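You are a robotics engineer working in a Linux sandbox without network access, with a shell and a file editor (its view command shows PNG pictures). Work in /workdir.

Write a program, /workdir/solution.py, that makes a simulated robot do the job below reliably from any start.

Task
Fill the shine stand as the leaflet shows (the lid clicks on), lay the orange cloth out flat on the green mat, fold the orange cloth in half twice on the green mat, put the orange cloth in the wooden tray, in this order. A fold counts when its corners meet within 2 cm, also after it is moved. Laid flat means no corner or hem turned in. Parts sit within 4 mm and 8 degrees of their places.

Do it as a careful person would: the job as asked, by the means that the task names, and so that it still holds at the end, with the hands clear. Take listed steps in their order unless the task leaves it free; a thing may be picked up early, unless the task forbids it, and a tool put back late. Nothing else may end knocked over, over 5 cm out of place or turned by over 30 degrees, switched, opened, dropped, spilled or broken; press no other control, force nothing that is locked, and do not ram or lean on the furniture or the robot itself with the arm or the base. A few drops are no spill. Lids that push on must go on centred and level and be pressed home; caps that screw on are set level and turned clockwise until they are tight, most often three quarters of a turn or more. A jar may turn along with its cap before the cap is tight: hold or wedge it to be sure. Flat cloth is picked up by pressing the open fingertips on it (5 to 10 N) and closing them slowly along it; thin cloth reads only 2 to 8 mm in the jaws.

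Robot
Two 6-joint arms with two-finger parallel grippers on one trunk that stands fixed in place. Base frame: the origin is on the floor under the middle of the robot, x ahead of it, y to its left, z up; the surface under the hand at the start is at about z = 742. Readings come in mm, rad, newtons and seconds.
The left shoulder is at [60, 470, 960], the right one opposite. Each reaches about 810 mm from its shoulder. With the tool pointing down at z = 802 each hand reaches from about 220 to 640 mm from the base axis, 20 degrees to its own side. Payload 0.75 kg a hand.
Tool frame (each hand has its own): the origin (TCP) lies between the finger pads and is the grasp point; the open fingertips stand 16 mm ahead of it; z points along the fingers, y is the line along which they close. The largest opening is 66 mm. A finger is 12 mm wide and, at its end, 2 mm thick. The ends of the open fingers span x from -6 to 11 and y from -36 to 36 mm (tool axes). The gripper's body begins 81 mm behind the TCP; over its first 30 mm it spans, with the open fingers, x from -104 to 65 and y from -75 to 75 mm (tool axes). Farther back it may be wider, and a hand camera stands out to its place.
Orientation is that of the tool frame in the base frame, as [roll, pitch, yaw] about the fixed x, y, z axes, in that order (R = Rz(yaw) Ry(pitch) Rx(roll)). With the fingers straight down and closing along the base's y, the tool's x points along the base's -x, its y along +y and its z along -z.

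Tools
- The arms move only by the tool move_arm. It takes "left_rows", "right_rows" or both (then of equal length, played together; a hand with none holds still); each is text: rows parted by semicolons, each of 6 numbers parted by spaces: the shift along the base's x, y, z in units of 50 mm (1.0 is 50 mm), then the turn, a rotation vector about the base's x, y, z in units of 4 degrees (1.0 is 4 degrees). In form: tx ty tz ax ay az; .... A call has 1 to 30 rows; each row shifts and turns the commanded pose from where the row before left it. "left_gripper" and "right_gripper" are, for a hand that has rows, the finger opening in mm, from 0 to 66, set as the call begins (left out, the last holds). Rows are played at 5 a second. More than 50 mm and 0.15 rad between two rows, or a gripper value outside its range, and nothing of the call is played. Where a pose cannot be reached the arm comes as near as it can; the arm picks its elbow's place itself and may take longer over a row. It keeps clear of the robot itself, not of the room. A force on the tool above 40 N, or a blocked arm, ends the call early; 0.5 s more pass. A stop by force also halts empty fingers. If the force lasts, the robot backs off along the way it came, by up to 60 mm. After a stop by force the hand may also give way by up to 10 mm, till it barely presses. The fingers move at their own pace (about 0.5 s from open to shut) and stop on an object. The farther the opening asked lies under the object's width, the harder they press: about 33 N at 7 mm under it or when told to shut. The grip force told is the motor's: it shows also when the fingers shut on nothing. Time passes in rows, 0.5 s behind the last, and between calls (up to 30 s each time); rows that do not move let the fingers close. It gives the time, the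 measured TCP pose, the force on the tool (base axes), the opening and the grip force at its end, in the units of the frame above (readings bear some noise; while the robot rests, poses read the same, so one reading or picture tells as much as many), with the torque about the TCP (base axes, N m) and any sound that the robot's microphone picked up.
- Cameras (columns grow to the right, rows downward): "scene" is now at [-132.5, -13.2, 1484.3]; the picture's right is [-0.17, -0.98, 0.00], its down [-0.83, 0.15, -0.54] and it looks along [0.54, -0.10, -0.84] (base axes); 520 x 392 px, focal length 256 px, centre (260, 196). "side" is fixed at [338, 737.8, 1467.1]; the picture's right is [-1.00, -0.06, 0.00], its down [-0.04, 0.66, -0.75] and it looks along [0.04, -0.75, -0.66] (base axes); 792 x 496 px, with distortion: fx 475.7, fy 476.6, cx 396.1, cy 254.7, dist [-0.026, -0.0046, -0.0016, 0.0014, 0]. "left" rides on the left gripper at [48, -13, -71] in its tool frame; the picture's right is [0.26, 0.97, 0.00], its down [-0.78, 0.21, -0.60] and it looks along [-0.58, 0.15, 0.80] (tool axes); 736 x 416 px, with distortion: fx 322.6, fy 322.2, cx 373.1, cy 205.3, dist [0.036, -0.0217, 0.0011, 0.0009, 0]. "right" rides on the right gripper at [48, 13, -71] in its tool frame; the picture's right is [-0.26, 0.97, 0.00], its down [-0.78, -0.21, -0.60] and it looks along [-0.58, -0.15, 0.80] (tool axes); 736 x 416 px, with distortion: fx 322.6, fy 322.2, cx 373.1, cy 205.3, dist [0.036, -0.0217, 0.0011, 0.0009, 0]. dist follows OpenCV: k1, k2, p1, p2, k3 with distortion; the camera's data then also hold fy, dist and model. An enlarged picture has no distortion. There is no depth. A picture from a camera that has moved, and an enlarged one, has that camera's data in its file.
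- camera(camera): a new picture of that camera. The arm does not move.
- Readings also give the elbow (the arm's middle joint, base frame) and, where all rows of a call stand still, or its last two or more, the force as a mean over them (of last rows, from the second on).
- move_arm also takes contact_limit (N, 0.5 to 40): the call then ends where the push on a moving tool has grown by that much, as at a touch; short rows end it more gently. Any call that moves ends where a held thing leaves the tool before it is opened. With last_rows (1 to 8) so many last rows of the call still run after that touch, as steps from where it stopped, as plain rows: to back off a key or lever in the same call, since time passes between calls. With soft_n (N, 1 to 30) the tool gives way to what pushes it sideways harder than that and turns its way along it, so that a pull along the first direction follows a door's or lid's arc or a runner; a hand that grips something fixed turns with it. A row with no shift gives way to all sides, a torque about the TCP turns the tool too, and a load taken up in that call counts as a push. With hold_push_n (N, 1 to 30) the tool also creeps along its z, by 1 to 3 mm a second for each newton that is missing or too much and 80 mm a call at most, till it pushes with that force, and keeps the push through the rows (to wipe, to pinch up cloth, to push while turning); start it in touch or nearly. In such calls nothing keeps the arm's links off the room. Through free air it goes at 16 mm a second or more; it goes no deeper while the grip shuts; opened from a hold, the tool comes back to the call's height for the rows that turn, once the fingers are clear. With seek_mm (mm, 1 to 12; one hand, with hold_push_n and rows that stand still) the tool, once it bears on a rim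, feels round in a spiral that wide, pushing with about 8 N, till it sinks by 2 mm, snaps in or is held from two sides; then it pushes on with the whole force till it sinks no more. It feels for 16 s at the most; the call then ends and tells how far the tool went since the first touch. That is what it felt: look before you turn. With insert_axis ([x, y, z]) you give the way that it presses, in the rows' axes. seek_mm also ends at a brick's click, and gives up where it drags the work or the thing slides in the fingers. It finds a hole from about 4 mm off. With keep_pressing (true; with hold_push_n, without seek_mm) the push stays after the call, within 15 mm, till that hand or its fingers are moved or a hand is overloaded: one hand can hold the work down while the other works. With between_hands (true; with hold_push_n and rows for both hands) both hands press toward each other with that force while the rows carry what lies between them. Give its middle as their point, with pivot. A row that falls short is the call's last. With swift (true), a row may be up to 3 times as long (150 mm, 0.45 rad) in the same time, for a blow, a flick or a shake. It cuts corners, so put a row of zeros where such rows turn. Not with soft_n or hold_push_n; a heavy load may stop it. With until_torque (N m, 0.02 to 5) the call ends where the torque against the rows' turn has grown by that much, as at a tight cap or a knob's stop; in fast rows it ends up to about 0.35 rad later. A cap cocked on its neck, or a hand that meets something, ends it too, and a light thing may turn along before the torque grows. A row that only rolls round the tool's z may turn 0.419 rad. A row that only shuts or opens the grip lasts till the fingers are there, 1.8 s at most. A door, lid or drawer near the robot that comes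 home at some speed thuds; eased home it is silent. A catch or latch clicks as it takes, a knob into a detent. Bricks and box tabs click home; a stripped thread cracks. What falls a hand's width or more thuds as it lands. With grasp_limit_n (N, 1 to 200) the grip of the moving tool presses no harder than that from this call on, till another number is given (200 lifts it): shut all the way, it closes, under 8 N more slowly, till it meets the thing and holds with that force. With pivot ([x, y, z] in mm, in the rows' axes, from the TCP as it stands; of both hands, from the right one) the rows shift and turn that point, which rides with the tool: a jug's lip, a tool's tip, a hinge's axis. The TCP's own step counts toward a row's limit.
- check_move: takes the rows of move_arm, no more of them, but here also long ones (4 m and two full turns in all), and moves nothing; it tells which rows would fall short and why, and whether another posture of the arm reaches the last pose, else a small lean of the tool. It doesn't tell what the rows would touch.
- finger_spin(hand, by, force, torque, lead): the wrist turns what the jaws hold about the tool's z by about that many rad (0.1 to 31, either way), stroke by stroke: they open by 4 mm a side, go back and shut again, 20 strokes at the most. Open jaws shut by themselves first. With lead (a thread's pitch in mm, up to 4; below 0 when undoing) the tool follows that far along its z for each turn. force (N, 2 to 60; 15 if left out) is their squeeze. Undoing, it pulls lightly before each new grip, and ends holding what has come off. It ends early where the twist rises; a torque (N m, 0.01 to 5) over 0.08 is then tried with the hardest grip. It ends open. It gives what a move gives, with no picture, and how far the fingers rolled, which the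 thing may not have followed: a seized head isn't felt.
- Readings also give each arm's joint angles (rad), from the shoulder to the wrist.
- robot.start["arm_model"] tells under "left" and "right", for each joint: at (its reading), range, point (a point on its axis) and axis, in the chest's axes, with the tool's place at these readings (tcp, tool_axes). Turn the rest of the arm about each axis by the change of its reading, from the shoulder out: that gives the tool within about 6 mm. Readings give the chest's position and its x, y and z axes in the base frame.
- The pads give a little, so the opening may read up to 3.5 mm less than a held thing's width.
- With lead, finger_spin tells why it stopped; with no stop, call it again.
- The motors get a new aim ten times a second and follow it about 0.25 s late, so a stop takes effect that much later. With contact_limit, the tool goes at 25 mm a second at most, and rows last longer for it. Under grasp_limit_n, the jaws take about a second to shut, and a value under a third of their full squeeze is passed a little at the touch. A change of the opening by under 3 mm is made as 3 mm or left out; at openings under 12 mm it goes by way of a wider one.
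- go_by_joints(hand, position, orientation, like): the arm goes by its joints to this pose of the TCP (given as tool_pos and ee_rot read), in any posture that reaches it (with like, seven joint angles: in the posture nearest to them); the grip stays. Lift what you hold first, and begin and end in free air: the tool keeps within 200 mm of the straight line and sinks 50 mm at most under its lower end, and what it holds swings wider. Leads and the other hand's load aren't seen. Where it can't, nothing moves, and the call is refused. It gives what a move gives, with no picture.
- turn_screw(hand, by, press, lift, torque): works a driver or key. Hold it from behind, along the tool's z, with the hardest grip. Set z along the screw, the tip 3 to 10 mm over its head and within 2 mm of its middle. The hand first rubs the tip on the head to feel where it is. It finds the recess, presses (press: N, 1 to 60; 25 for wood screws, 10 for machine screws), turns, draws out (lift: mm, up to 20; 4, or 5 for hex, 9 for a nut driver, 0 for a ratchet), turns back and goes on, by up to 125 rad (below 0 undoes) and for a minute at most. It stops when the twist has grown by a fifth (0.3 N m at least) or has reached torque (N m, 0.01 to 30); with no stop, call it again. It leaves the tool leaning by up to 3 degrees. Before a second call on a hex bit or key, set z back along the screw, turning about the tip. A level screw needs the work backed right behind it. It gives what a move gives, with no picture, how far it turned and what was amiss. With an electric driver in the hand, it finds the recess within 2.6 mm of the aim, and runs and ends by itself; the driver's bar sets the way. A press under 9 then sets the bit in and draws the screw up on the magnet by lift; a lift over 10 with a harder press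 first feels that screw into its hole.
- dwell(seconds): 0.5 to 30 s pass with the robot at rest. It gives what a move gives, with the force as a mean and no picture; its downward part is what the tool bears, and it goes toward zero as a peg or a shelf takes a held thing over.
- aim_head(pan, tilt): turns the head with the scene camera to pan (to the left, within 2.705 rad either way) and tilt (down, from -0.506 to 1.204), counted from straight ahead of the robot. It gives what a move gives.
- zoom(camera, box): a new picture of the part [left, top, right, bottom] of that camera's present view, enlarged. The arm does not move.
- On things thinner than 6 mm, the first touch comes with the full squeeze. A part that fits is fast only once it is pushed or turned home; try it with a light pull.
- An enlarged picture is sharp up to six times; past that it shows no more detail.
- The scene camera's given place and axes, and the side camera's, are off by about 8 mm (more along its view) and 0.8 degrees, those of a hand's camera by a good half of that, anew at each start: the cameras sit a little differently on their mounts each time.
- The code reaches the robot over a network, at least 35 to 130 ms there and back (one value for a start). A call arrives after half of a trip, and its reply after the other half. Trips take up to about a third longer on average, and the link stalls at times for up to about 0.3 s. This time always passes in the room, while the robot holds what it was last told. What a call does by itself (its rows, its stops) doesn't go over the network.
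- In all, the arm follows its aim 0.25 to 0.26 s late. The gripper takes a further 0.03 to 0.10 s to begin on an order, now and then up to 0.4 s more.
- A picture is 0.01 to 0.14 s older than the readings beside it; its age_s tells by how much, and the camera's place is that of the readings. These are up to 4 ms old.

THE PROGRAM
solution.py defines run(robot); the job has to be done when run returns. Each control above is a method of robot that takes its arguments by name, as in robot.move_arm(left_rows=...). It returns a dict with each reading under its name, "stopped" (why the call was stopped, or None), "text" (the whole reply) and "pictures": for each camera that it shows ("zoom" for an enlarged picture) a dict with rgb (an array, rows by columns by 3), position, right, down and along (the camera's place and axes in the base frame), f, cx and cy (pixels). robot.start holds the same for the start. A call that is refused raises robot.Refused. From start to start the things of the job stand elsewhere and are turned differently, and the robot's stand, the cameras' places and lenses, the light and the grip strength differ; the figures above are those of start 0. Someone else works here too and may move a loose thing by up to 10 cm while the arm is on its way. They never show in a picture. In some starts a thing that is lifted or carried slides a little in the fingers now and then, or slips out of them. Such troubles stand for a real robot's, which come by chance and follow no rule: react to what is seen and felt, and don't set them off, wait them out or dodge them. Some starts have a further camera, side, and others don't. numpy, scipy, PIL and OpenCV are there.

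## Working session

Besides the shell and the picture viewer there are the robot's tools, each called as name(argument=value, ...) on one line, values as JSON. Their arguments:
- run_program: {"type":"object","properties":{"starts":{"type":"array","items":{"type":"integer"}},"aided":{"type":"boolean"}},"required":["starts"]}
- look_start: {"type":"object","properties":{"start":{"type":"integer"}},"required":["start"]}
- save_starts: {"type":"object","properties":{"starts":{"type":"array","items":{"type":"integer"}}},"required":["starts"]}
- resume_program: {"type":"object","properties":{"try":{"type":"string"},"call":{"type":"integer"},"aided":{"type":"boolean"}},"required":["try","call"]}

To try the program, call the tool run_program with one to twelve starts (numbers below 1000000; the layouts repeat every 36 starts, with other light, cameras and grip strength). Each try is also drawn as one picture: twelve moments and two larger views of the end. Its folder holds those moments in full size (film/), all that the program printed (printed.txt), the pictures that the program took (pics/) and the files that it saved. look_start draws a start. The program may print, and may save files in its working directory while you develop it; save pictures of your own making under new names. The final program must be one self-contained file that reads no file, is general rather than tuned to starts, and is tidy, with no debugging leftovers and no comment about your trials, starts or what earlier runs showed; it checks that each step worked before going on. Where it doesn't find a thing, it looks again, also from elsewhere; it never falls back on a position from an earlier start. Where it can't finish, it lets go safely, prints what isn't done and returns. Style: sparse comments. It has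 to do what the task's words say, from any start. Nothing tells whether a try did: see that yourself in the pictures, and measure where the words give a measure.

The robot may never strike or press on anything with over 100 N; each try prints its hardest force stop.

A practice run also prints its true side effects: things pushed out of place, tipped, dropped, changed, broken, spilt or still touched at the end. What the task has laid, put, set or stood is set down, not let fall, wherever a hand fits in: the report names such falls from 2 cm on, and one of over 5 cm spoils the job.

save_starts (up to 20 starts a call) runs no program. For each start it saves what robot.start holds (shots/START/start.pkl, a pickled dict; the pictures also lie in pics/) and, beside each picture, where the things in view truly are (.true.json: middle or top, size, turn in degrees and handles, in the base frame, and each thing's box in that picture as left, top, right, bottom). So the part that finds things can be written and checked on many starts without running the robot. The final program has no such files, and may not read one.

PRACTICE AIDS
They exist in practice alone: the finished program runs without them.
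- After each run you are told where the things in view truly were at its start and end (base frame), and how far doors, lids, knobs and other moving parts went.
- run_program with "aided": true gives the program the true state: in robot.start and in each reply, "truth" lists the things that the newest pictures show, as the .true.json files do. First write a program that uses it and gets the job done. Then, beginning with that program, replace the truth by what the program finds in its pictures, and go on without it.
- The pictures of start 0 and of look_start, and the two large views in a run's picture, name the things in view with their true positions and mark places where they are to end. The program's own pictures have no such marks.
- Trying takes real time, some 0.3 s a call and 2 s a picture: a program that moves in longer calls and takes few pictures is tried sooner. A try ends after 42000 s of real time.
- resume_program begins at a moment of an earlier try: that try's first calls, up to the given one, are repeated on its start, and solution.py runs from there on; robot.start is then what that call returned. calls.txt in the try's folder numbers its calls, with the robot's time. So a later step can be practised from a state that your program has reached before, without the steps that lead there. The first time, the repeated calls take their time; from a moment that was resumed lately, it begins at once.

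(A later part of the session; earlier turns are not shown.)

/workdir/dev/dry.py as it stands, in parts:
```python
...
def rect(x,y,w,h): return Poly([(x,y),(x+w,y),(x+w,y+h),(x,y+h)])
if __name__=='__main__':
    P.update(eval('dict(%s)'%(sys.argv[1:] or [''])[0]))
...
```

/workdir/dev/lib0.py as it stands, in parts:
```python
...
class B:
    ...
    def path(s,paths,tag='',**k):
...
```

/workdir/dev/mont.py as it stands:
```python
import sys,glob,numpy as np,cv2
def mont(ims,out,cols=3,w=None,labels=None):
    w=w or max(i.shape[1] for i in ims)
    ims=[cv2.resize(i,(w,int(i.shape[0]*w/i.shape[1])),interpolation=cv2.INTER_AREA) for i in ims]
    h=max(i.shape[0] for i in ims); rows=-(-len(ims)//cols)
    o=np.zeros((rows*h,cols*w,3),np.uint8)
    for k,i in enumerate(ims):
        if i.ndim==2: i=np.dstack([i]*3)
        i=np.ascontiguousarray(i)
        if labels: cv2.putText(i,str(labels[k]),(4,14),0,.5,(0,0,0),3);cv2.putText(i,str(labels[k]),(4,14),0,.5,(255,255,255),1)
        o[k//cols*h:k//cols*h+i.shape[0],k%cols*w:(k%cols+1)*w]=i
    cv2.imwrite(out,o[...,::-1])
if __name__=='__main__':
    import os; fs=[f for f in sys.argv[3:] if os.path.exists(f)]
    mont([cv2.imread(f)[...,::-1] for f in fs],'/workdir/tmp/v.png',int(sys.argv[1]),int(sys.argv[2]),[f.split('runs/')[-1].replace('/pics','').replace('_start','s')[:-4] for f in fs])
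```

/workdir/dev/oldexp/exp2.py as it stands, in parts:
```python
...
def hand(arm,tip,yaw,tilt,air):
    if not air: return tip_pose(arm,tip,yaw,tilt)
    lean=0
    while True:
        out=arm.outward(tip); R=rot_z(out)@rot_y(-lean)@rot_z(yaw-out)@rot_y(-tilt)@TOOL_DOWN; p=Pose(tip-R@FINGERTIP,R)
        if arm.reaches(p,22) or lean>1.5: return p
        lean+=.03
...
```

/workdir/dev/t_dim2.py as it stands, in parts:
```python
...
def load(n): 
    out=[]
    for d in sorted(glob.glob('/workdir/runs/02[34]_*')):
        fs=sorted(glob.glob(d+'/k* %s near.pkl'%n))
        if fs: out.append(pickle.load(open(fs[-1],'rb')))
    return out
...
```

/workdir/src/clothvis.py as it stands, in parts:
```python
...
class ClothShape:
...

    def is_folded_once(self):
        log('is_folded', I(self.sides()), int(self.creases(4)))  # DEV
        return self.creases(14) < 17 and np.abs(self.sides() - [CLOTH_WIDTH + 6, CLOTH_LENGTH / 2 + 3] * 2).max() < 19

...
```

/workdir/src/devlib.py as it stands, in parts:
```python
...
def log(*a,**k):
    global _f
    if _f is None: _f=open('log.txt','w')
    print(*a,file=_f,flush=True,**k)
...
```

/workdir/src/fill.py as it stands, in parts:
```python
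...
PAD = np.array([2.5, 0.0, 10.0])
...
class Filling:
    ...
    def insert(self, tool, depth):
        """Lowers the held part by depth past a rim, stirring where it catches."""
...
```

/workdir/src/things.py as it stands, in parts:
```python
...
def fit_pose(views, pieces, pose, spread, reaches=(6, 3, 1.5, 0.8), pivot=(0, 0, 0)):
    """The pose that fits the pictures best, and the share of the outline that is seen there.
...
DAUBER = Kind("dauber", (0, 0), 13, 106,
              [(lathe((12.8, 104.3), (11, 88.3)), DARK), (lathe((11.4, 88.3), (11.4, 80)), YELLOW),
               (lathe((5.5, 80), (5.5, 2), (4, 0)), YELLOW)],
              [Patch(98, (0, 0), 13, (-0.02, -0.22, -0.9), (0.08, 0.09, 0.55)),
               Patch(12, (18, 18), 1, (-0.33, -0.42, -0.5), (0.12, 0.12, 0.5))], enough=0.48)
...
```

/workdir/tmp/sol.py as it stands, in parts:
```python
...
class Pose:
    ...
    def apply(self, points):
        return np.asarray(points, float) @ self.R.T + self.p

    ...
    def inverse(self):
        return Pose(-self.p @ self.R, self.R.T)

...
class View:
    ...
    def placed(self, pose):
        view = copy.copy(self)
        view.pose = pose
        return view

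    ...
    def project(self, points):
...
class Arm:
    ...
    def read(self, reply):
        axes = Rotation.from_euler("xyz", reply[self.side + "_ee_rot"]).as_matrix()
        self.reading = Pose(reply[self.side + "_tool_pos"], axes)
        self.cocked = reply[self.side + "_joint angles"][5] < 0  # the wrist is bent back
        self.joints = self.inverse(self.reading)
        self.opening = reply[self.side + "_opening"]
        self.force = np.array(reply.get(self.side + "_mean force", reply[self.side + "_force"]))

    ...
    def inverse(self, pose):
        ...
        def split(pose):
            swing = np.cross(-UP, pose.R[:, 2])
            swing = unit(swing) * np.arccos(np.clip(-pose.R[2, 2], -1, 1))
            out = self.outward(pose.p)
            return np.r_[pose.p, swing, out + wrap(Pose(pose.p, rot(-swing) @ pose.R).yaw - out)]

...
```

View /workdir/tmp/v.png

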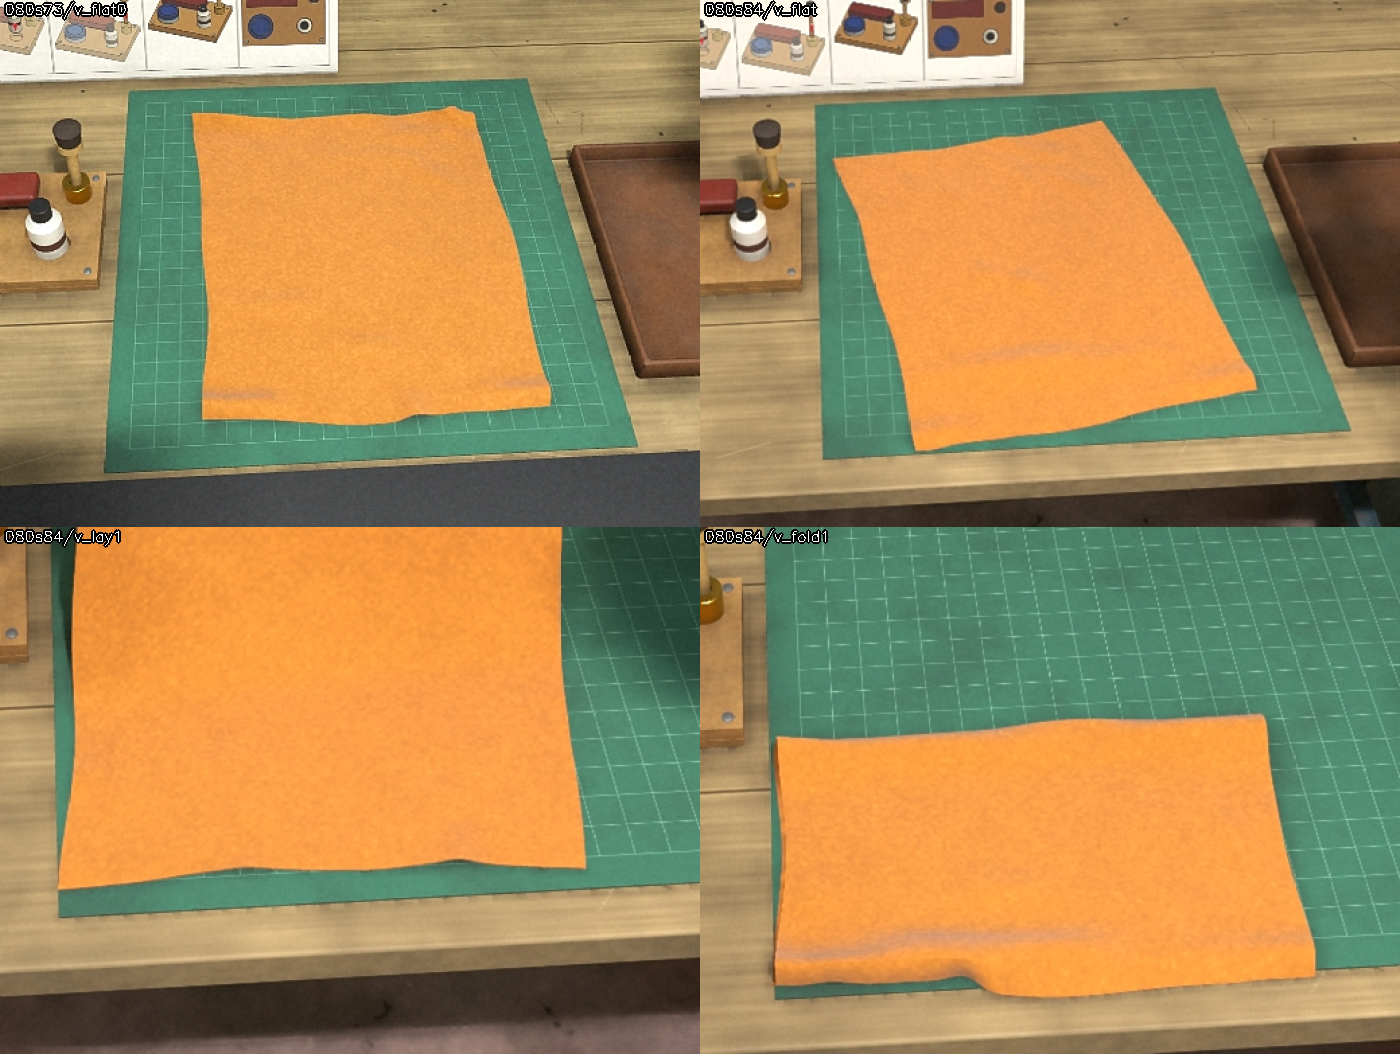

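```bash
cd /workdir; for d in runs/07[789]_* runs/080_*; do echo -n "${d#runs/} "; grep -hE "NOTE lay1|^is_folded |RESULT f1" $d/log.txt | head -3 | sed 's/NOTE lay1 FL,FR,NR,NL//; s/seen.*//; s/RESULT f1 xy [0-9]*//; s/is_folded//; s/, /,/g' | tr '\n' ' '; echo; done; python3 dev/grid.py 080 340 fold1; cat dev/grid.py | head -30
```

```text
077_start1  [[-54,157,1],[-47,-134,1],[181,-146,147],[184,149,145]]   [301,180,304,178] 0  3d 8 [[3,-2,2],[-6,-4,0]] 
077_start12  [[-54,169,1],[-62,-124,1],[182,-146,147],[185,151,144]]   [295,181,305,179] 0  3d 10 [[10,1,2],[-8,0,0]] 
077_start15  [[-61,163,1],[-59,-128,1],[181,-143,146],[186,148,147]]   [300,178,303,178] 0  3d 7 [[4,-4,2],[-6,0,0]] 
077_start2  [[-57,164,1],[-61,-126,1],[181,-146,147],[183,142,146]]   [302,177,303,178] 0  3d 7 [[-1,-5,1],[-4,-5,0]] 
077_start3  [[-51,165,1],[-62,-125,1],[182,-146,149],[182,147,145]]   [296,180,304,177] 0  3d 8 [[6,0,1],[-8,0,0]] 
077_start5  [[-50,163,1],[-55,-129,1],[184,-147,149],[185,147,144]]   [303,182,305,179] 3  3d 9 [[-1,-4,1],[-3,-8,0]] 
077_start7  [[-67,157,1],[-60,-134,1],[181,-141,144],[181,141,148]]   [298,179,304,176] 0  3d 6 [[6,0,2],[-4,0,0]] 
077_start8  [[-58,161,1],[-55,-130,1],[184,-144,147],[183,146,146]]   [299,184,304,176] 0  3d 9 [[5,0,2],[-8,-3,0]] 
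078_start0  [[-53,160,1],[-56,-131,1],[182,-147,149],[181,142,148]]   [309,171,302,177] 0  3d 14 [[-1,-10,0],[4,-12,1]] 
078_start11  [[-51,166,1],[-57,-123,1],[183,-147,145],[185,146,150]]   [305,176,304,178] 0  3d 13 [[5,-7,3],[1,-12,1]] 
078_start12  [[-60,167,1],[-65,-124,1],[182,-144,146],[183,144,146]]   [308,178,303,179] 0  3d 12 [[0,-8,2],[0,-11,0]] 
078_start13  [[-54,165,1],[-60,-126,1],[180,-145,148],[187,148,146]]   [302,183,304,179] 0  3d 9 [[1,-5,2],[-4,-7,0]] 
078_start14  [[-66,159,1],[-65,-130,1],[181,-143,150],[180,147,143]]   [305,179,303,180] 0  3d 13 [[-3,-8,0],[0,-12,0]] 
078_start16  [[-56,164,1],[-63,-126,5],[182,-146,149],[183,148,146]]   [303,178,300,178] 0  3d 9 [[5,-3,2],[0,-9,0]] 
078_start3  [[-58,165,1],[-64,-125,1],[181,-145,149],[183,148,147]]   [306,180,303,177] 0  3d 11 [[-2,-9,1],[-1,-10,0]] 
078_start4  [[-54,163,1],[-58,-127,1],[183,-144,147],[186,148,147]]   [305,176,302,178] 0  3d 10 [[-1,-8,1],[1,-10,1]] 
078_start5  [[-56,164,1],[-56,-125,1],[182,-144,148],[185,149,148]]   [302,180,303,180] 0  3d 9 [[0,-3,1],[-2,-8,0]] 
078_start6  [[-61,154,1],[-60,-138,1],[182,-146,147],[182,144,147]]   [308,174,303,178] 0  3d 13 [[-5,-11,0],[4,-10,1]] 
078_start8  [[-51,164,1],[-54,-128,1],[183,-145,147],[186,146,149]]   [303,180,304,179] 0  3d 10 [[9,-4,2],[0,-8,1]] 
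078_start9  [[-58,159,1],[-60,-132,1],[184,-144,148],[181,144,141]]   [305,180,303,178] 0  3d 10 [[0,-7,1],[-1,-10,0]] 
079_start0  [[-56,159,1],[-57,-132,1],[182,-146,149],[183,146,148]]   [304,179,301,178] 0  3d 9 [[0,-6,1],[-2,-9,0]] 
079_start1  [[-56,166,1],[-60,-125,1],[181,-146,145],[184,147,147]]   [302,178,303,177] 0  3d 8 [[5,-5,2],[-2,-6,0]] 
079_start10  [[-57,163,1],[-59,-126,1],[182,-144,147],[186,146,148]]   [300,181,303,178] 0  3d 9 [[2,-4,2],[-4,-7,0]] 
079_start12  [[-53,167,1],[-55,-122,1],[181,-143,149],[185,147,148]]   [301,180,306,179] 0  3d 7 [[4,-5,2],[-5,-4,0]] 
079_start16  [[-57,162,1],[-56,-130,1],[181,-145,149],[184,147,146]]   [303,181,303,179] 0  3d 8 [[4,-4,2],[-2,-7,0]] 
079_start17  [[-58,162,1],[-62,-131,1],[183,-146,147],[182,146,148]]   [304,181,304,178] 0  3d 9 [[0,-7,2],[-1,-8,1]] 
079_start2  [[-61,160,1],[-58,-133,1],[181,-144,147],[185,143,149]]   [306,178,303,178] 0  3d 9 [[2,-8,2],[0,-6,2]] 
079_start5  [[-52,171,1],[-63,-119,1],[183,-145,144],[183,150,144]]   [302,181,296,178] 13  3d 9 [[5,-2,2],[-3,-8,0]] 
079_start7  [[-62,162,1],[-58,-129,1],[179,-140,144],[181,143,143]]   [305,176,303,177] 0  3d 11 [[6,-8,2],[4,-7,1]] 
079_start8  [[-49,165,1],[-56,-128,1],[184,-144,149],[181,139,148]]   [304,182,304,178] 0  3d 8 [[0,-8,1],[-2,-7,0]] 
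080_start72  [[-57,161,1],[-58,-128,1],[183,-145,149],[184,145,149]]   [302,180,303,177] 0  3d 9 [[0,-4,2],[-1,-9,0]] 
080_start73 
080_start77  [[-48,167,1],[-54,-123,1],[181,-142,147],[186,145,145]]   [298,182,302,175] 0  3d 9 [[4,-1,2],[-6,-6,0]] 
080_start78  [[-55,161,1],[-60,-128,1],[181,-145,147],[182,148,148]]   [302,181,303,177] 0  3d 9 [[0,-2,2],[-3,-7,0]] 
080_start79 
080_start80  [[-58,160,1],[-54,-131,1],[185,-144,151],[184,146,145]]   [304,179,305,176] 0  3d 8 [[6,-3,2],[0,-7,1]] 
080_start81  [[-47,165,1],[-54,-125,1],[180,-148,145],[183,149,143]]   [302,180,302,177] 0  3d 10 [[3,-2,2],[-2,-10,0]] 
080_start84  [[-54,169,1],[-58,-121,1],[180,-144,148],[182,148,156]]   [296,187,305,176] 0  3d 22 [[0,-2,3],[-21,-4,-2]] 
080_start85  [[-59,164,1],[-62,-127,1],[180,-143,147],[183,147,144]]   [301,183,304,178] 0  3d 8 [[4,-3,2],[-6,-4,0]] 
080_start86  [[-55,154,1],[-51,-137,1],[183,-148,151],[186,144,145]]   [304,180,303,179] 0  3d 10 [[-1,-8,0],[-1,-10,0]] 
080_start87  [[-58,164,1],[-61,-125,1],[179,-143,148],[186,147,146]]   [300,179,304,177] 0  3d 6 [[0,-5,2],[-2,-5,0]] 
080_start88  [[-56,166,1],[-59,-126,1],[181,-145,148],[183,147,145]]   [302,180,302,178] 0  3d 9 [[7,-3,2],[-2,-5,0]] 
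"grid.py RUN W name... : a row per name, a column per start"
import cv2,numpy as np,sys,glob,os,re
ds=sorted(sum([glob.glob('/workdir/runs/%s*'%r) for r in sys.argv[1].split(',')],[]),key=lambda d:list(map(int,re.findall(r'\d+',d)))); W=int(sys.argv[2]); rows=[]
for k in sys.argv[3:]:
    R=[]
    for d in ds:
        f=f'{d}/v_{k}.png'; a=cv2.imread(f) if os.path.exists(f) else None
        if a is not None:
            if a.shape[1]==736: a=np.rot90(a[0:330,240:570],1 if k in('over','set','out') else -1)
            a=cv2.resize(a,(W,W*a.shape[0]//a.shape[1]),interpolation=cv2.INTER_AREA); cv2.putText(a,d.split('start')[-1]+' '+k,(2,12),0,.45,(255,255,255))
        R.append(a)
    h=max([len(a) for a in R if a is not None],default=1); rows.append(np.hstack([np.zeros((h,W,3),np.uint8) if a is None else a for a in R]))
cv2.imwrite('/workdir/tmp/v.png',np.vstack(rows))
```

```bash
cd /workdir; cat > tmp/z.py <<'EOF'
import sys,pickle,glob; sys.path.insert(0,'/workdir/src')
from cloth import *
ims=[]
for k in (22,23,24,25,27,28):
    v,mat,F,c=pickle.load(open(glob.glob('/workdir/runs/080_start73/k%d*'%k)[0],'rb'))
    p=v.project(c[1]).astype(int); r=45
    im=cv2.getRectSubPix(v.rgb,(2*r,2*r),tuple(map(float,p)))
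    ims.append(cv2.resize(im,(420,420),interpolation=cv2.INTER_CUBIC))
cv2.imwrite('/workdir/tmp/w.png',np.vstack([np.hstack(ims[:3]),np.hstack(ims[3:])])[...,::-1])
EOF
cd tmp; python3 z.py; cd ..; python3 dev/mont.py 4 380 runs/080_*/v_fold1.png
```

```text
(no output)
```

View /workdir/tmp/w.png

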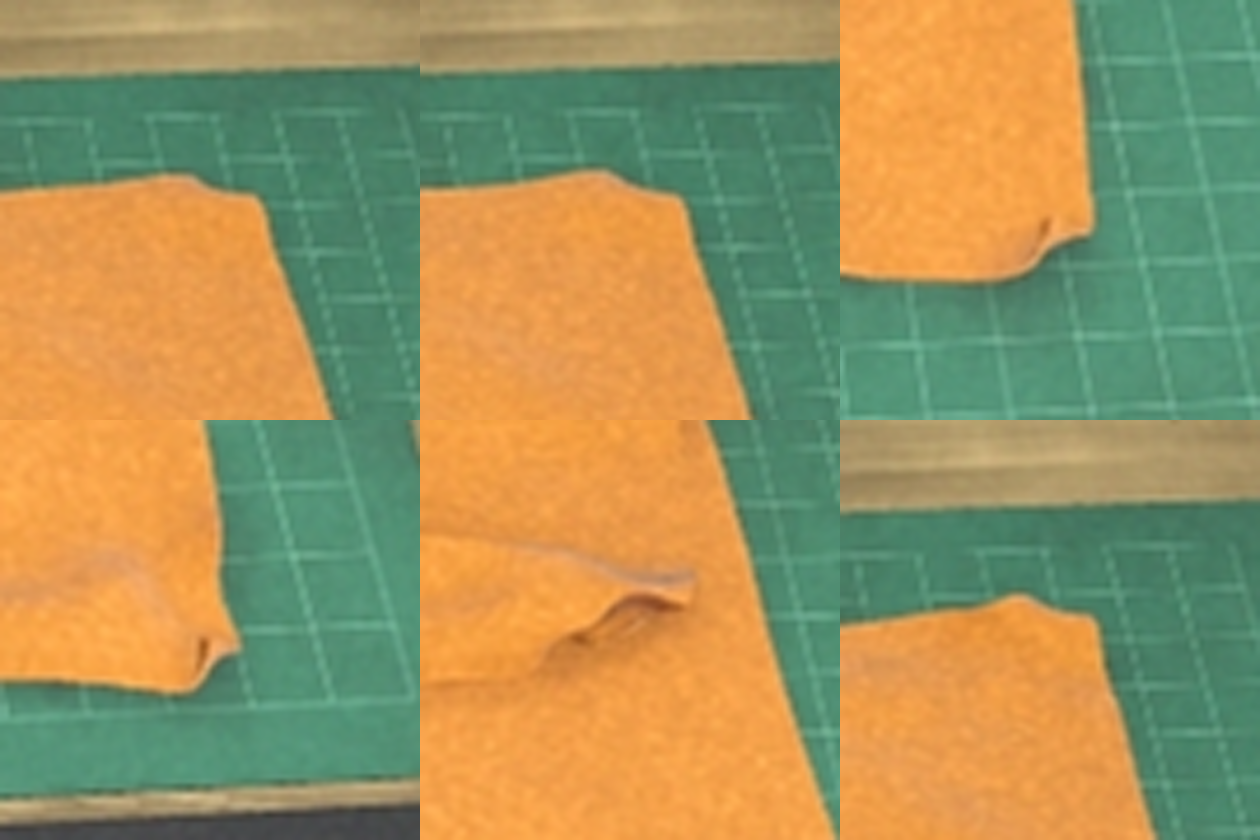

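View /workdir/tmp/v.png

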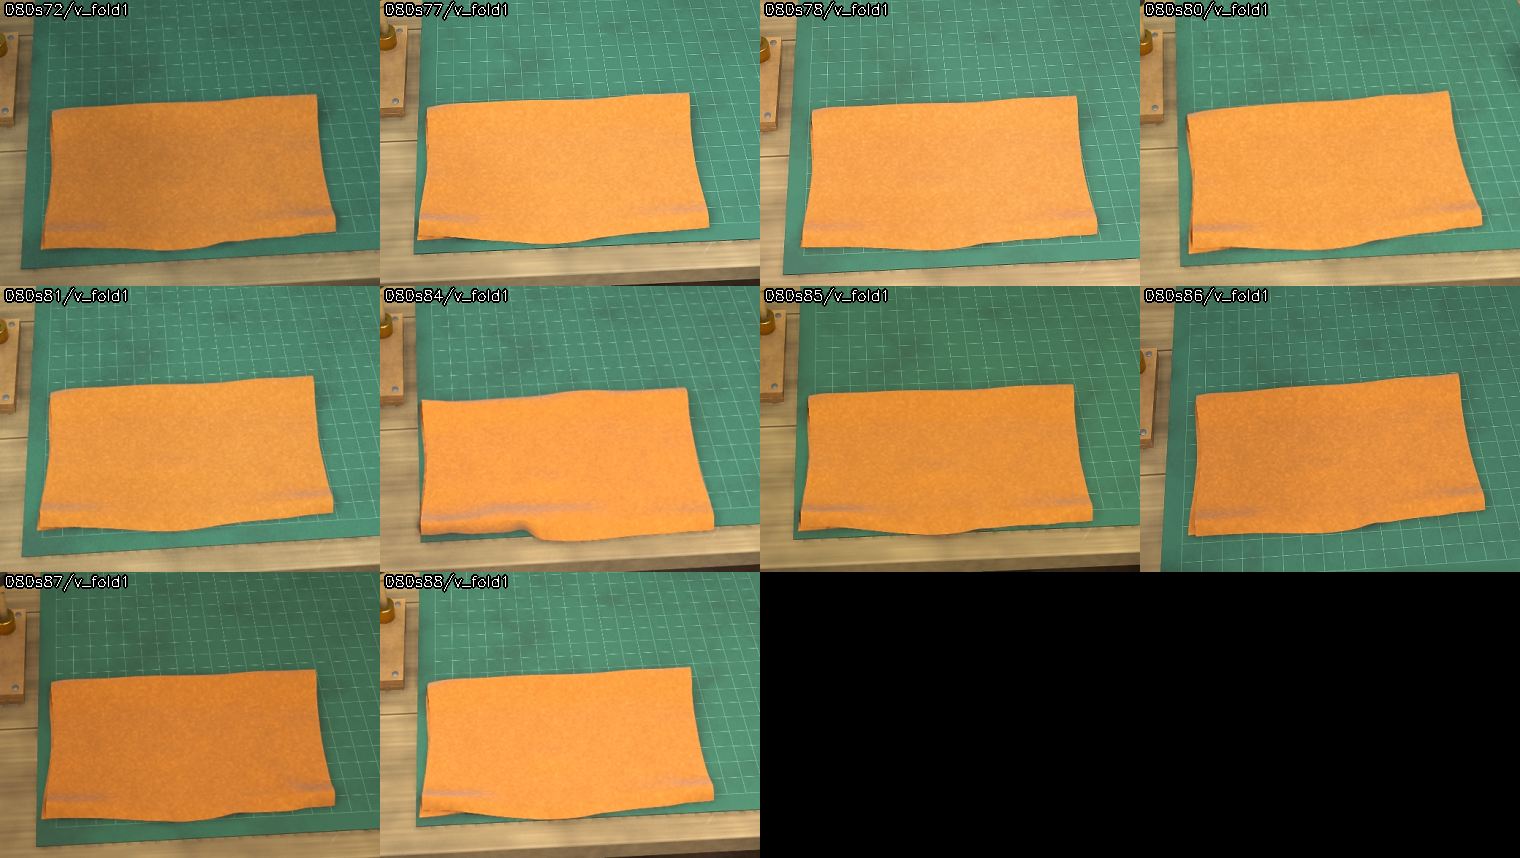

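```bash
cd /workdir; sed -n '/plan dauber/,/ALL FILLED/p' runs/080_start73/log.txt | cut -c1-130; for d in runs/080_*; do echo -n "${d#runs/} "; grep "  placed" $d/log.txt | sed 's/  placed //; s/\] \[.*//; s/  */ /g' | tr '\n' '|'; echo; done; for d in runs/07[789]_start12 runs/080_start84; do grep -hE "NOTE flat|^shut|^lift" $d/log.txt | head -6 | cut -c1-120; echo; done; ls runs/080_start73/pics | sed -n '1,400p' | grep zoom | tr '\n' ' '
```

```text
plan dauber [17. 12. 12.  0.  0.]
  near 0.72 [-0.3  0.3 -0.5] TRUE 0.3 -0.3 0.5 t0
  shut 133 l -1.7 0.6 -0.1 F-2 0 3 o22.7
  in hand 0.54 [0.3 0.  0.4] [ 3.   5.7 -0. ] TRUE 3.4 -0.2 0.3 t3
  down 29.0 140 l 0.4 0.2 3.5 F-3 2 7 o22.7
  stir 141 l 1.0 -1.4 6.3 F5 -6 2 o22.7
  down 28.9 142 l -0.9 0.5 4.5 F2 -2 0 o22.7
  stir 143 l 1.1 -1.8 5.8 F5 -4 3 o22.7
  down 28.5 144 l -1.1 -0.2 4.6 F2 -1 1 o22.7
  stir 145 l 2.5 -2.1 5.6 F6 -5 2 o22.7
  down 27.7 146 l -0.2 -0.0 4.5 F3 -3 0 o22.7
  stir 147 l 1.5 -1.6 5.8 F5 -6 2 o22.7
  down 27.3 148 l -0.6 0.1 4.6 F3 -2 0 o22.7
  in hand 0.5 [-0.2 -0.2 -1.6] [ 0.5  0.8 -0. ] TRUE 4.3 0.7 1.0 t5
  down 30.9 156 l 1.9 -1.4 5.4 F-1 1 8 o22.7
  stir 157 l 1.3 -2.7 6.3 F6 -5 3 o22.7
  down 30.9 158 l -0.7 -1.1 4.6 F3 -2 1 o22.7
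  stir 159 l 1.6 -1.2 5.9 F6 -5 3 o22.7
  down 30.5 160 l 0.2 0.3 4.5 F4 -2 0 o22.7
  stir 161 l 2.8 -1.8 6.0 F6 -4 2 o22.7
  down 30.0 162 l 1.5 -0.3 4.4 F4 -4 2 o22.7
  stir 163 l 1.9 -1.6 5.6 F7 -5 2 o22.7
  down 29.3 164 l 0.2 -0.1 4.6 F4 -4 1 o22.7
  in hand 0.53 [ 0.6 -0.2  0.1] [ 0.6 -0.7 -0. ] TRUE 4.7 1.3 0.6 t7
  down 29.2 172 l 0.7 -0.6 3.7 F-1 -1 6 o22.7
  stir 173 l 1.9 -1.9 6.1 F6 -5 3 o22.7
  down 28.9 174 l 0.2 -0.5 4.4 F5 -4 2 o22.7
  stir 175 l 2.4 -1.8 6.0 F6 -5 2 o22.7
  down 28.8 176 l 0.1 0.7 4.8 F2 -2 0 o22.7
  stir 177 l 1.9 -1.0 5.9 F5 -3 3 o22.7
  down 28.6 178 l 0.1 1.1 4.7 F1 0 -1 o22.7
  stir 179 l 3.3 0.9 5.8 F6 -4 2 o22.9
  down 27.9 180 l 2.2 1.9 4.3 F6 -4 2 o22.7
  in hand 0.48 [-0.3  0.2 -1.1] [-1.4  0.9 -0. ] TRUE 4.2 0.1 0.7 t7
  down 28.9 186 l -0.1 0.2 3.4 F-2 2 4 o22.7
  stir 187 l 4.0 -1.7 6.4 F5 -5 2 o22.7
  down 29.0 188 l 1.6 -0.0 4.5 F4 -3 1 o22.7
  stir 189 l 1.2 -3.2 5.9 F6 -5 2 o22.7
  down 28.2 190 l -0.2 -1.7 4.2 F4 -4 0 o22.7
  stir 191 l 2.7 -3.7 6.3 F6 -5 3 o22.7
  down 28.2 192 l -0.3 -1.8 4.6 F-1 0 -1 o22.7
  stir 193 l 4.2 -1.6 6.2 F6 -5 4 o22.7
  down 28.0 194 l 1.9 0.4 4.4 F6 -6 2 o22.7
  in hand 0.68 [ 0.5  0.1 -2.2] [-3.7 -3.  -0. ] TRUE 0.1 -0.0 0.5 t4
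  down 19.9 202 l 1.0 -0.0 0.4 F-1 -1 2 o22.7
  down 16.8 203 l 1.4 -0.0 1.4 F1 -1 1 o22.7
  down 0.4 204 l 1.3 0.1 1.9 F-1 -1 6 o22.7
    dauber 0.72
plan dauber [17. 12. 12.  0.  0.]
  near 0.66 [-0.2  0.5 -0.6] TRUE -0.1 -0.5 0.6 t0
  shut 216 l -0.4 1.7 -0.4 F0 0 3 o22.9
  in hand 0.57 [0.4 0.3 0.7] [2.9 1.2 0. ] TRUE 1.0 0.3 0.9 t2
  down 22.9 224 l -0.9 -0.4 -2.6 F-1 1 2 o22.9
  down -1.0 225 l -0.5 -1.5 0.5 F2 -1 8 o22.9
  placed 0.94 [-0.4 -1.6 -0.7] [ 1.7 -0.4  0. ] TRUE -0.9 -1.9 0.0 t2
ALL FILLED
080_start72 1.0 [-1. 0.9 0.2|0.82 [ 0.4 0.1 -0. |0.75 [0.2 1.1 0.8|0.83 [-1.4 -0. 0.4|1.0 [ 0.1 0.3 -0.9|
080_start73 1.0 [-0.7 -0.1 -0.1|0.82 [ 0.1 0.1 -0.3|0.82 [-0.9 0.8 0. |0.83 [-1.6 0.4 -0.1|0.94 [-0.4 -1.6 -0.7|
080_start77 0.78 [ 2.6 -0.2 -0. |0.72 [-3.1 0. 0. |0.77 [ 0.8 -0.8 -0.6|0.85 [-1.5 1.2 0.1|1.0 [ 0.2 -0.1 0.2|
080_start78 0.86 [-1.7 0.3 0.3|0.8 [0.8 0.4 0.2|0.72 [-0.9 0.5 -0.1|0.8 [-1.1 0.2 -0. |0.99 [ 0.5 0. -0.6|
080_start79 0.86 [-1.7 0.8 0.7|0.73 [0.7 0.1 0.1|0.69 [-1.2 2.3 0.5|0.81 [-0.8 0.4 -0. |0.69 [-1.8 0.3 4.3|
080_start80 1.0 [-0.1 -0.3 -0.1|0.83 [-0.8 1.3 -0.5|0.79 [ 0.3 1.3 -0.3|0.86 [-1. 0.9 -0.3|0.99 [-0.5 1.4 -0.4|
080_start81 1.0 [-0.4 -0.7 -0.2|0.8 [-0.1 0.2 -0.6|0.69 [-0.2 0.6 -0. |0.83 [-1.5 1.3 -0.1|0.73 [ 0.6 0.1 -0.5|
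080_start84 0.91 [ 0.1 -0.5 -0.1|0.85 [ 0.1 1.7 -0.4|0.81 [-0.8 -0. -0.4|0.79 [-0.5 0.8 -0.6|0.96 [ 0.5 0.3 -0.7|
080_start85 0.76 [ 0. 0.6 -0.4|0.76 [ 0.2 -0. -0. |0.72 [ 0.3 -1. -0.2|0.74 [-1.1 -0.2 -0.6|0.94 [ 0.9 -0.1 -1.8|
080_start86 0.98 [-0.2 -0.6 -0.1|0.79 [ 0.1 -0.1 -0.7|0.8 [ 1.4 0.5 -1.1|0.84 [-1. 0.3 -0.8|0.99 [ 0.6 0.6 -0.9|
080_start87 1.0 [-1. 0.3 0.3|0.82 [ 0.4 0.7 -0.2|0.79 [-0.9 1.4 0.8|0.83 [-1.2 1. 0. |0.99 [ 0.5 -0. -1. |
080_start88 0.58 [-1.4 0.4 -1.1|0.66 [-0. 0.8 -0.1|0.68 [ 1.1 0.2 -0.1|0.64 [-0.8 1.2 -1. |0.97 [ 0.1 -0.6 -1.1|
shut 16 l 3.5 1.9 -0.0 F0 2 9 o2.2 r -0.8 2.1 -0.0 F0 0 11 o2.2
lift 17 l 0.3 0.4 -1.7 F2 -4 -2 o2.2 r 0.3 2.5 0.3 F1 1 -3 o2.2
NOTE flat0 FL,FR,NR,NL [[132,194,2],[156,-98,1],[-156,-150,1],[-210,137,1]] seen 
shut 57 l 5.1 3.0 -0.1 F1 -2 10 o2.2 r -0.9 -0.4 0.4 F0 1 8 o2.2
lift 58 l 5.4 1.6 2.7 F1 -1 -2 o2.2 r 1.1 0.1 0.5 F-1 0 -4 o2.2
NOTE flat0 FL,FR,NR,NL [[136,208,2],[171,-84,1],[-166,-147,1],[-204,145,1]] seen 

shut 14 l 5.4 2.8 -0.0 F-1 2 9 o2.2 r 0.5 2.4 -0.1 F1 1 13 o2.2
lift 15 l 5.3 3.8 -3.1 F2 -3 -3 o2.2 r 1.1 2.4 1.7 F0 1 -2 o2.2
NOTE flat0 FL,FR,NR,NL [[137,194,1],[155,-98,1],[-161,-153,1],[-209,138,1]] seen 
NOTE flat FL,FR,NR,NL [[134,192,1],[156,-98,1],[-179,-153,1],[-215,144,1]] seen 
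shut 57 l 5.0 3.1 0.0 F-3 5 9 o2.2 r 1.1 0.4 0.0 F1 -1 13 o2.2
lift 58 l 5.9 2.4 0.9 F6 -10 -2 o2.1 r 2.2 1.3 2.2 F0 -1 -4 o2.2

shut 14 l 7.0 3.8 -0.2 F2 -3 10 o2.2 r -0.9 1.9 -0.0 F0 1 12 o2.2
lift 15 l 7.4 4.6 -0.5 F1 0 -3 o2.2 r 0.1 1.5 1.3 F0 -1 -3 o2.2
NOTE flat0 FL,FR,NR,NL [[136,194,1],[164,-95,2],[-175,-150,1],[-206,142,3]] seen 
NOTE flat FL,FR,NR,NL [[136,194,1],[164,-95,2],[-181,-152,1],[-214,143,1]] seen 
shut 44 l 4.0 0.9 0.0 F1 0 10 o2.2 r -1.1 -0.1 0.3 F0 -1 10 o2.2
lift 45 l 1.5 -1.2 1.9 F2 -3 -2 o2.2 r 0.9 0.2 1.4 F0 0 -4 o2.2

shut 171 l 4.4 2.5 -0.8 F3 -3 10 o2.4 r 0.1 0.6 -0.4 F2 1 10 o2.4
lift 172 l 3.9 0.7 4.9 F0 0 -3 o2.3 r 1.2 0.4 1.1 F0 1 -3 o2.4
NOTE flat0 FL,FR,NR,NL [[131,202,2],[171,-84,2],[-169,-151,1],[-206,139,4]] seen 
NOTE flat FL,FR,NR,NL [[131,202,2],[172,-84,2],[-176,-152,1],[-218,143,1]] seen 
shut 201 l 0.4 -1.1 -0.7 F-1 4 9 o2.3 r -0.3 -1.1 -0.3 F0 1 12 o2.3
lift 202 l -4.0 -2.8 -3.5 F2 -2 -3 o2.2 r -0.3 -0.7 -0.6 F-1 0 -4 o2.3

007_zoom.json 007_zoom.png 035_zoom.json 035_zoom.png 036_zoom.json 036_zoom.png 043_zoom.json 043_zoom.png 054_zoom.json 054_zoom.png 067_zoom.json 067_zoom.png 068_zoom.json 068_zoom.png 081_zoom.json 081_zoom.png 100_zoom.json 100_zoom.png 101_zoom.json 101_zoom.png 112_zoom.json 112_zoom.png 125_zoom.json 125_zoom.png 126_zoom.json 126_zoom.png 136_zoom.json 136_zoom.png 149_zoom.json 149_zoom.png 150_zoom.json 150_zoom.png 162_zoom.json 162_zoom.png 176_zoom.json 176_zoom.png 179_zoom.json 179_zoom.png 194_zoom.json 194_zoom.png 197_zoom.json 197_zoom.png 212_zoom.json 212_zoom.png 215_zoom.json 215_zoom.png 227_zoom.json 227_zoom.png 231_zoom.json 231_zoom.png 243_zoom.json 243_zoom.png 254_zoom.json 254_zoom.png 266_zoom.json 266_zoom.png 267_zoom.json 267_zoom.png 268_zoom.json 268_zoom.png 274_zoom.json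 274_zoom.png 289_zoom.json 289_zoom.png 293_zoom.json 293_zoom.png 300_zoom.json 300_zoom.png 304_zoom.json 304_zoom.png 310_zoom.json 310_zoom.png 312_zoom.json 312_zoom.png 319_zoom.json 319_zoom.png 333_zoom.json 333_zoom.png 336_zoom.json 336_zoom.png 343_zoom.json 343_zoom.png 349_zoom.json 349_zoom.png 355_zoom.json 355_zoom.png 357_zoom.json 357_zoom.png 364_zoom.json 364_zoom.png 376_zoom.json 376_zoom.png 382_zoom.json 382_zoom.png 396_zoom.json 396_zoom.png 402_zoom.json 402_zoom.png 408_zoom.json 408_zoom.png 412_zoom.json 412_zoom.png 418_zoom.json 418_zoom.png 420_zoom.json 420_zoom.png 424_zoom.json 424_zoom.png 438_zoom.json 438_zoom.png 444_zoom.json 444_zoom.png 450_zoom.json 450_zoom.png 456_zoom.json 456_zoom.png 462_zoom.json 462_zoom.png 464_zoom.json 464_zoom.png 469_zoom.json 469_zoom.png 482_zoom.json 482_zoom.png 486_zoom.json 486_zoom.png 500_zoom.json 500_zoom.png 505_zoom.json 505_zoom.png 511_zoom.json 511_zoom.png 517_zoom.json 517_zoom.png 524_zoom.json 524_zoom.png 
```

```bash
cd /workdir; for f in $(grep -l "plan wax tin" runs/*/log.txt); do awk -v f=$f '/^plan/{p=$2" "$3} /ALL FILLED/{p="cloth"} /left the tool/{print f, p, $0}' $f; done; grep -l "plan wax tin" runs/*/log.txt | sed 's/runs.//; s/.log.txt//; s/_start/:/' | tr '\n' ' '; echo; grep -l "left the tool" runs/075*/calls.txt runs/074*/calls.txt; sed -n '/plan brush/,/plan bottle/p' runs/080_start85/log.txt | cut -c1-140; sed -n '/ALL FILLED/,/NOTE flat0/p' runs/080_start85/log.txt | cut -c1-140; sed -n 90,100p runs/080_start85/calls.txt | cut -c1-200
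```

```text
runs/019_start12/log.txt tin lid STOPPED 64 stopped in row 2 (left hand): the held thing left the tool; the commanded pose is now the measured one
runs/023_start6/log.txt wax tin STOPPED 21 stopped in row 5 (left hand): the held thing left the tool; the commanded pose is now the measured one
runs/023_start9/log.txt wax tin STOPPED 23 stopped in row 5 (left hand): the held thing left the tool; the commanded pose is now the measured one
runs/080_start85/log.txt brush [-6. STOPPED 95 stopped in row 13 (left hand): the held thing left the tool; the commanded pose is now the measured one
019:0 019:12 022:0 022:12 023:1 023:10 023:11 023:12 023:13 023:2 023:3 023:4 023:5 023:6 023:8 023:9 024:12 024:15 024:16 024:17 024:39 024:5 024:6 024:7 025:16 025:39 072:0 072:12 072:13 072:16 072:3 072:5 072:6 072:7 072:9 080:72 080:73 080:77 080:78 080:79 080:80 080:81 080:84 080:85 080:86 080:87 080:88 
plan brush [-6. 10. -4. 12. 22.]
  near 1.0 [-2.6 -0.6  0.5] TRUE 2.7 0.7 -0.5 t0
  shut 93 l -0.9 -0.1 -2.1 F0 0 2 o33.9
STOPPED 95 stopped in row 13 (left hand): the held thing left the tool; the commanded pose is now the measured one
    brush 0.84    bottle 1.0    dauber 0.65
plan brush [-9. -4. -4. 12. 22.]
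  near 0.44 [-1.  -4.2  1. ] TRUE -7.0 -1.9 15.0 t19
    brush 0.84    bottle 1.0    dauber 0.67
plan brush [-9. -4. -4. 12. 22.]
  near 0.45 [-1.8 -5.4  5.5] TRUE -6.1 -0.8 10.5 t19
  askew 0.99 [ -4.5  -6.9  17.5  -1.8 -14.7  -7.6] TRUE 0.3 0.0 -1.0 t19
  shut 109 l -2.3 0.5 -1.7 F-3 2 3 o34.3
  in hand 0.92 [ 5.4 -0.3 -1.8] [ 0.   0.8 -0.4] TRUE 0.5 -0.8 0.5 t3
  down 9.5 115 l 1.1 -1.7 4.0 F-4 2 5 o34.3
  stir 116 l 2.4 -1.4 -1.3 F15 -7 -4 o33.9
  down -0.5 117 l 0.7 -1.0 1.0 F-15 6 4 o33.9
  placed 0.72 [ 0.3 -1.  -0.2] [ 0.3 -0.  -0.3] TRUE 1.0 -1.4 0.0 t0
    bottle 1.0    dauber 0.66
plan bottle [14. 12. 12.  0. 16.]
ALL FILLED
state filled at call 169
still 1774 5
shut 179 l 0.6 -1.3 4.4 F4 -4 14 o0.0 r -0.3 0.3 -1.3 F-1 0 10 o2.4
lift 180 l -1.9 0.1 0.6 F6 -6 -4 o0.0 r 1.3 0.4 0.1 F2 0 -3 o2.4
SAY spread the pinch missed
still 1885 4
shut 194 l 3.6 1.9 -0.3 F4 -3 9 o2.1 r -0.1 0.8 -1.3 F0 0 10 o2.4
lift 195 l 1.2 2.0 -0.9 F3 -4 -3 o2.1 r 1.1 0.3 1.2 F1 0 -3 o2.1
NOTE flat0 FL,FR,NR,NL [[146,197,2],[179,-92,1],[-163,-145,1],[-199,146,2]] seen 
90 138.6 s move_arm
91 139.6 s move_arm
92 141.1 s move_arm
93 142.4 s move_arm
94 143.5 s move_arm
95 147.6 s move_arm
96 148.4 s go_by_joints
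97 150.4 s move_arm
98 150.5 s camera
99 154.0 s move_arm
100 154.1 s zoom
```

```bash
cd /workdir; python3 dev/mont.py 3 520 runs/080_start73/pics/{268,274,289}_zoom.png runs/080_start73/pics/{161_left,162_zoom,176_zoom}.png; ls runs/080_start73/pics | sed -n '/^16[0-3]/p;/^2[78]/p' | grep png | tr '\n' ' '
```

```text
161_left.png 162_zoom.png 274_zoom.png 289_zoom.png 
```

View /workdir/tmp/v.png

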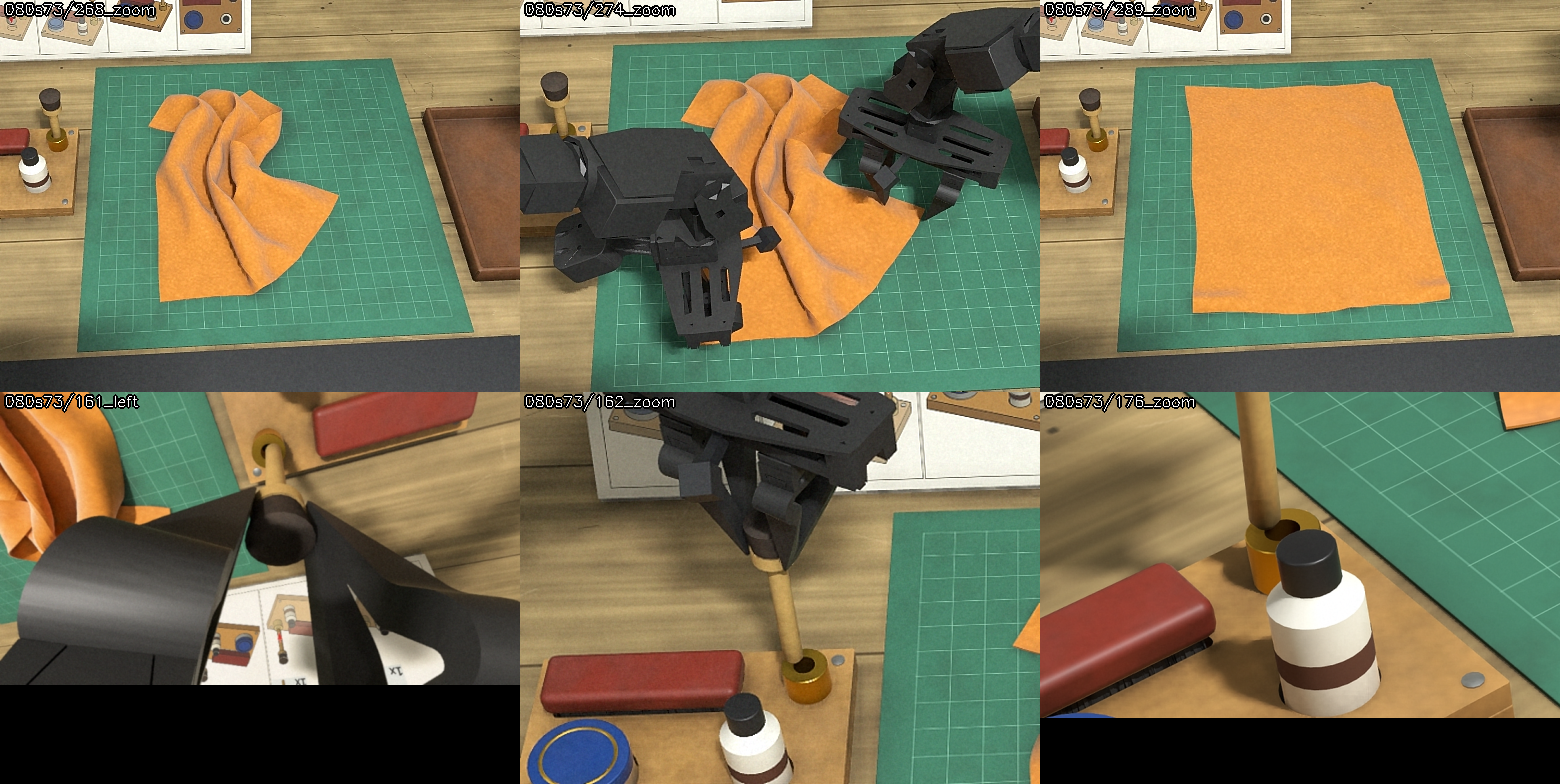

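```bash
cd /workdir; cat > dev/dauber_fit.py <<'EOF'
import sys,pickle,glob,re; sys.path.insert(0,'/workdir/src')
from fill import *
def cases():
  for d in sorted(glob.glob('/workdir/runs/072_*')+glob.glob('/workdir/runs/08*_*')):
    try: t=open(d+'/log.txt').read()
    except: continue
    if 'plan dauber' not in t: continue
    T=[np.array(list(map(float,m))) for m in re.findall(r'in hand.*TRUE (\S+) (\S+) (\S+) t',t[t.index('plan dauber'):])]
    for f,e in zip(sorted(glob.glob(d+'/k*dauber held.pkl')),T):
        views,pose,grip,slip=pickle.load(open(f,'rb'))
        true=(pose@slip@grip.inverse()).apply([0,0,53])+e
        yield d[-11:]+f.split('/')[-1][:3],views,pose,grip,true
if __name__=='__main__':
  for name,views,pose,grip,true in cases():
    local=[v.placed(pose.inverse()@v.pose) for v in views]
    pieces=[(grip.local(p),t) for p,t in DAUBER.pieces]; out=[]
    for reaches in ((3,1.5,.8),(6,3,1.5,.8),(14,9,6,3,1.5,.8)):
        s,sup=fit_pose(local,pieces,Pose(np.zeros(3)),[3,.5,2,.005,.06,.005],reaches,PAD)
        out.append('%.2f %s'%(sup,(true-(pose@s@grip.inverse()).apply([0,0,53]))[:2]))
    print(name,(true-(pose@grip.inverse()).apply([0,0,53]))[:2],*out,sep='  ')
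EOF
cd tmp; python3 ../dev/dauber_fit.py
```

```text
/072_start0k18  [-0.9 -0.3]  0.57 [-0.3 -0.7]  0.55 [-0.1 -0.7]  0.48 [ 2.4 -0.1]
072_start12k14  [-3.3  0.9]  0.84 [-0.1 -0.2]  0.83 [-0.  -0.2]  0.82 [-0.1 -0.2]
072_start13k14  [-0.9 -0.3]  0.83 [-0.9 -0.7]  0.82 [-0.9 -0.7]  0.83 [-0.9 -0.7]
072_start16k14  [ 0.2 -0.2]  0.83 [-0.2  0. ]  0.82 [-0.2  0. ]  0.82 [-0.2 -0. ]
072_start16k15  [-1.6  1. ]  0.77 [ 0.4 -0.3]  0.77 [ 0.4 -0.3]  0.79 [ 0.4 -0.3]
/072_start3k15  [ 0.7 -0.5]  0.49 [-0.2  0. ]  0.50 [-0.2  0. ]  0.51 [3.3 0.8]
/072_start3k16  [4.4 1.3]  0.47 [4.5 0.9]  0.47 [4.5 0.9]  0.41 [6.5 1.3]
/072_start3k17  [3.8 1.5]  0.48 [3.1 0.9]  0.48 [3.1 0.9]  0.46 [3.  0.9]
/072_start3k18  [ 5.6 -1.2]  0.29 [ 6.9 -1.9]  0.29 [ 6.8 -1.9]  0.67 [0.6 0.1]
/072_start5k14  [ 0.2 -0.5]  0.77 [-0.4 -0.4]  0.78 [-0.4 -0.4]  0.78 [-0.4 -0.4]
/072_start6k14  [ 0.7 -0.1]  0.56 [1.7 0.2]  0.56 [1.6 0.2]  0.47 [6.5 1.2]
/072_start6k15  [2.1 0.2]  0.50 [2.5 0.4]  0.61 [1.2 0.1]  0.49 [2.6 0.4]
/072_start9k18  [-0.4 -0.6]  0.47 [ 0.2 -0.5]  0.51 [ 0.6 -0.4]  0.42 [5.3 0.8]
080_start72k14  [ 1.4 -0.8]  0.52 [ 0.1 -0.4]  0.53 [ 0.1 -0.4]  0.53 [ 0.1 -0.4]
080_start73k14  [-0.8  0.1]  0.54 [ 3.4 -0.2]  0.52 [ 3.4 -0.2]  0.49 [4.8 0.1]
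080_start73k15  [3.6 0.4]  0.47 [3.6 0.5]  0.50 [4.3 0.7]  0.50 [4.8 0.8]
080_start73k16  [4.3 0.9]  0.53 [4.7 1.3]  0.52 [4.6 1.3]  0.47 [4.8 1.3]
080_start73k17  [4.4 1.1]  0.48 [4.2 0.1]  0.46 [9.7 1.4]  0.47 [12.6  2.1]
080_start73k18  [2.  1.3]  0.66 [0.1 0. ]  0.68 [0.1 0. ]  0.67 [0.1 0. ]
080_start73k20  [-0.8 -0.4]  0.56 [1.  0.3]  0.57 [1.  0.3]  0.52 [5.  1.4]
080_start77k14  [-0.8  0.2]  0.82 [ 0.2 -0.2]  0.82 [ 0.2 -0.2]  0.82 [ 0.2 -0.2]
080_start78k14  [ 0.4 -0.3]  0.59 [-0.1  0.2]  0.59 [-0.1  0.2]  0.58 [-0.1  0.2]
080_start79k14  [ 0.2 -0.3]  0.64 [1.2 0. ]  0.64 [1.2 0. ]  0.56 [4.6 0.7]
080_start80k14  [ 0.6 -1.5]  0.82 [ 0.6 -0.9]  0.82 [ 0.6 -0.9]  0.82 [ 0.6 -0.9]
080_start81k14  [ 0.8 -1.3]  0.55 [ 0.5 -0.7]  0.56 [ 0.5 -0.7]  0.52 [6.3 0.7]
080_start84k15  [ 0.1 -0.3]  0.89 [-0.1 -0.3]  0.88 [-0.1 -0.3]  0.88 [-0.1 -0.3]
080_start85k16  [ 0.3 -0.7]  0.82 [-0.3 -0.1]  0.82 [-0.3 -0.1]  0.82 [-0.3 -0.1]
080_start86k15  [-0.6  0.4]  0.54 [0.1 0.1]  0.53 [0.1 0.1]  0.42 [4.9 1.3]
080_start87k15  [-0.3 -0.6]  0.68 [0.8 0.1]  0.68 [0.8 0.1]  0.68 [0.8 0.1]
080_start88k15  [-0.6  0.3]  0.79 [-0.6 -0.3]  0.79 [-0.6 -0.3]  0.79 [-0.6 -0.3]
080_start88k16  [-8.4  4.4]  0.51 [-0.8 -0.5]  0.60 [ 0.1 -0.9]  0.63 [ 0.3 -0.9]
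```

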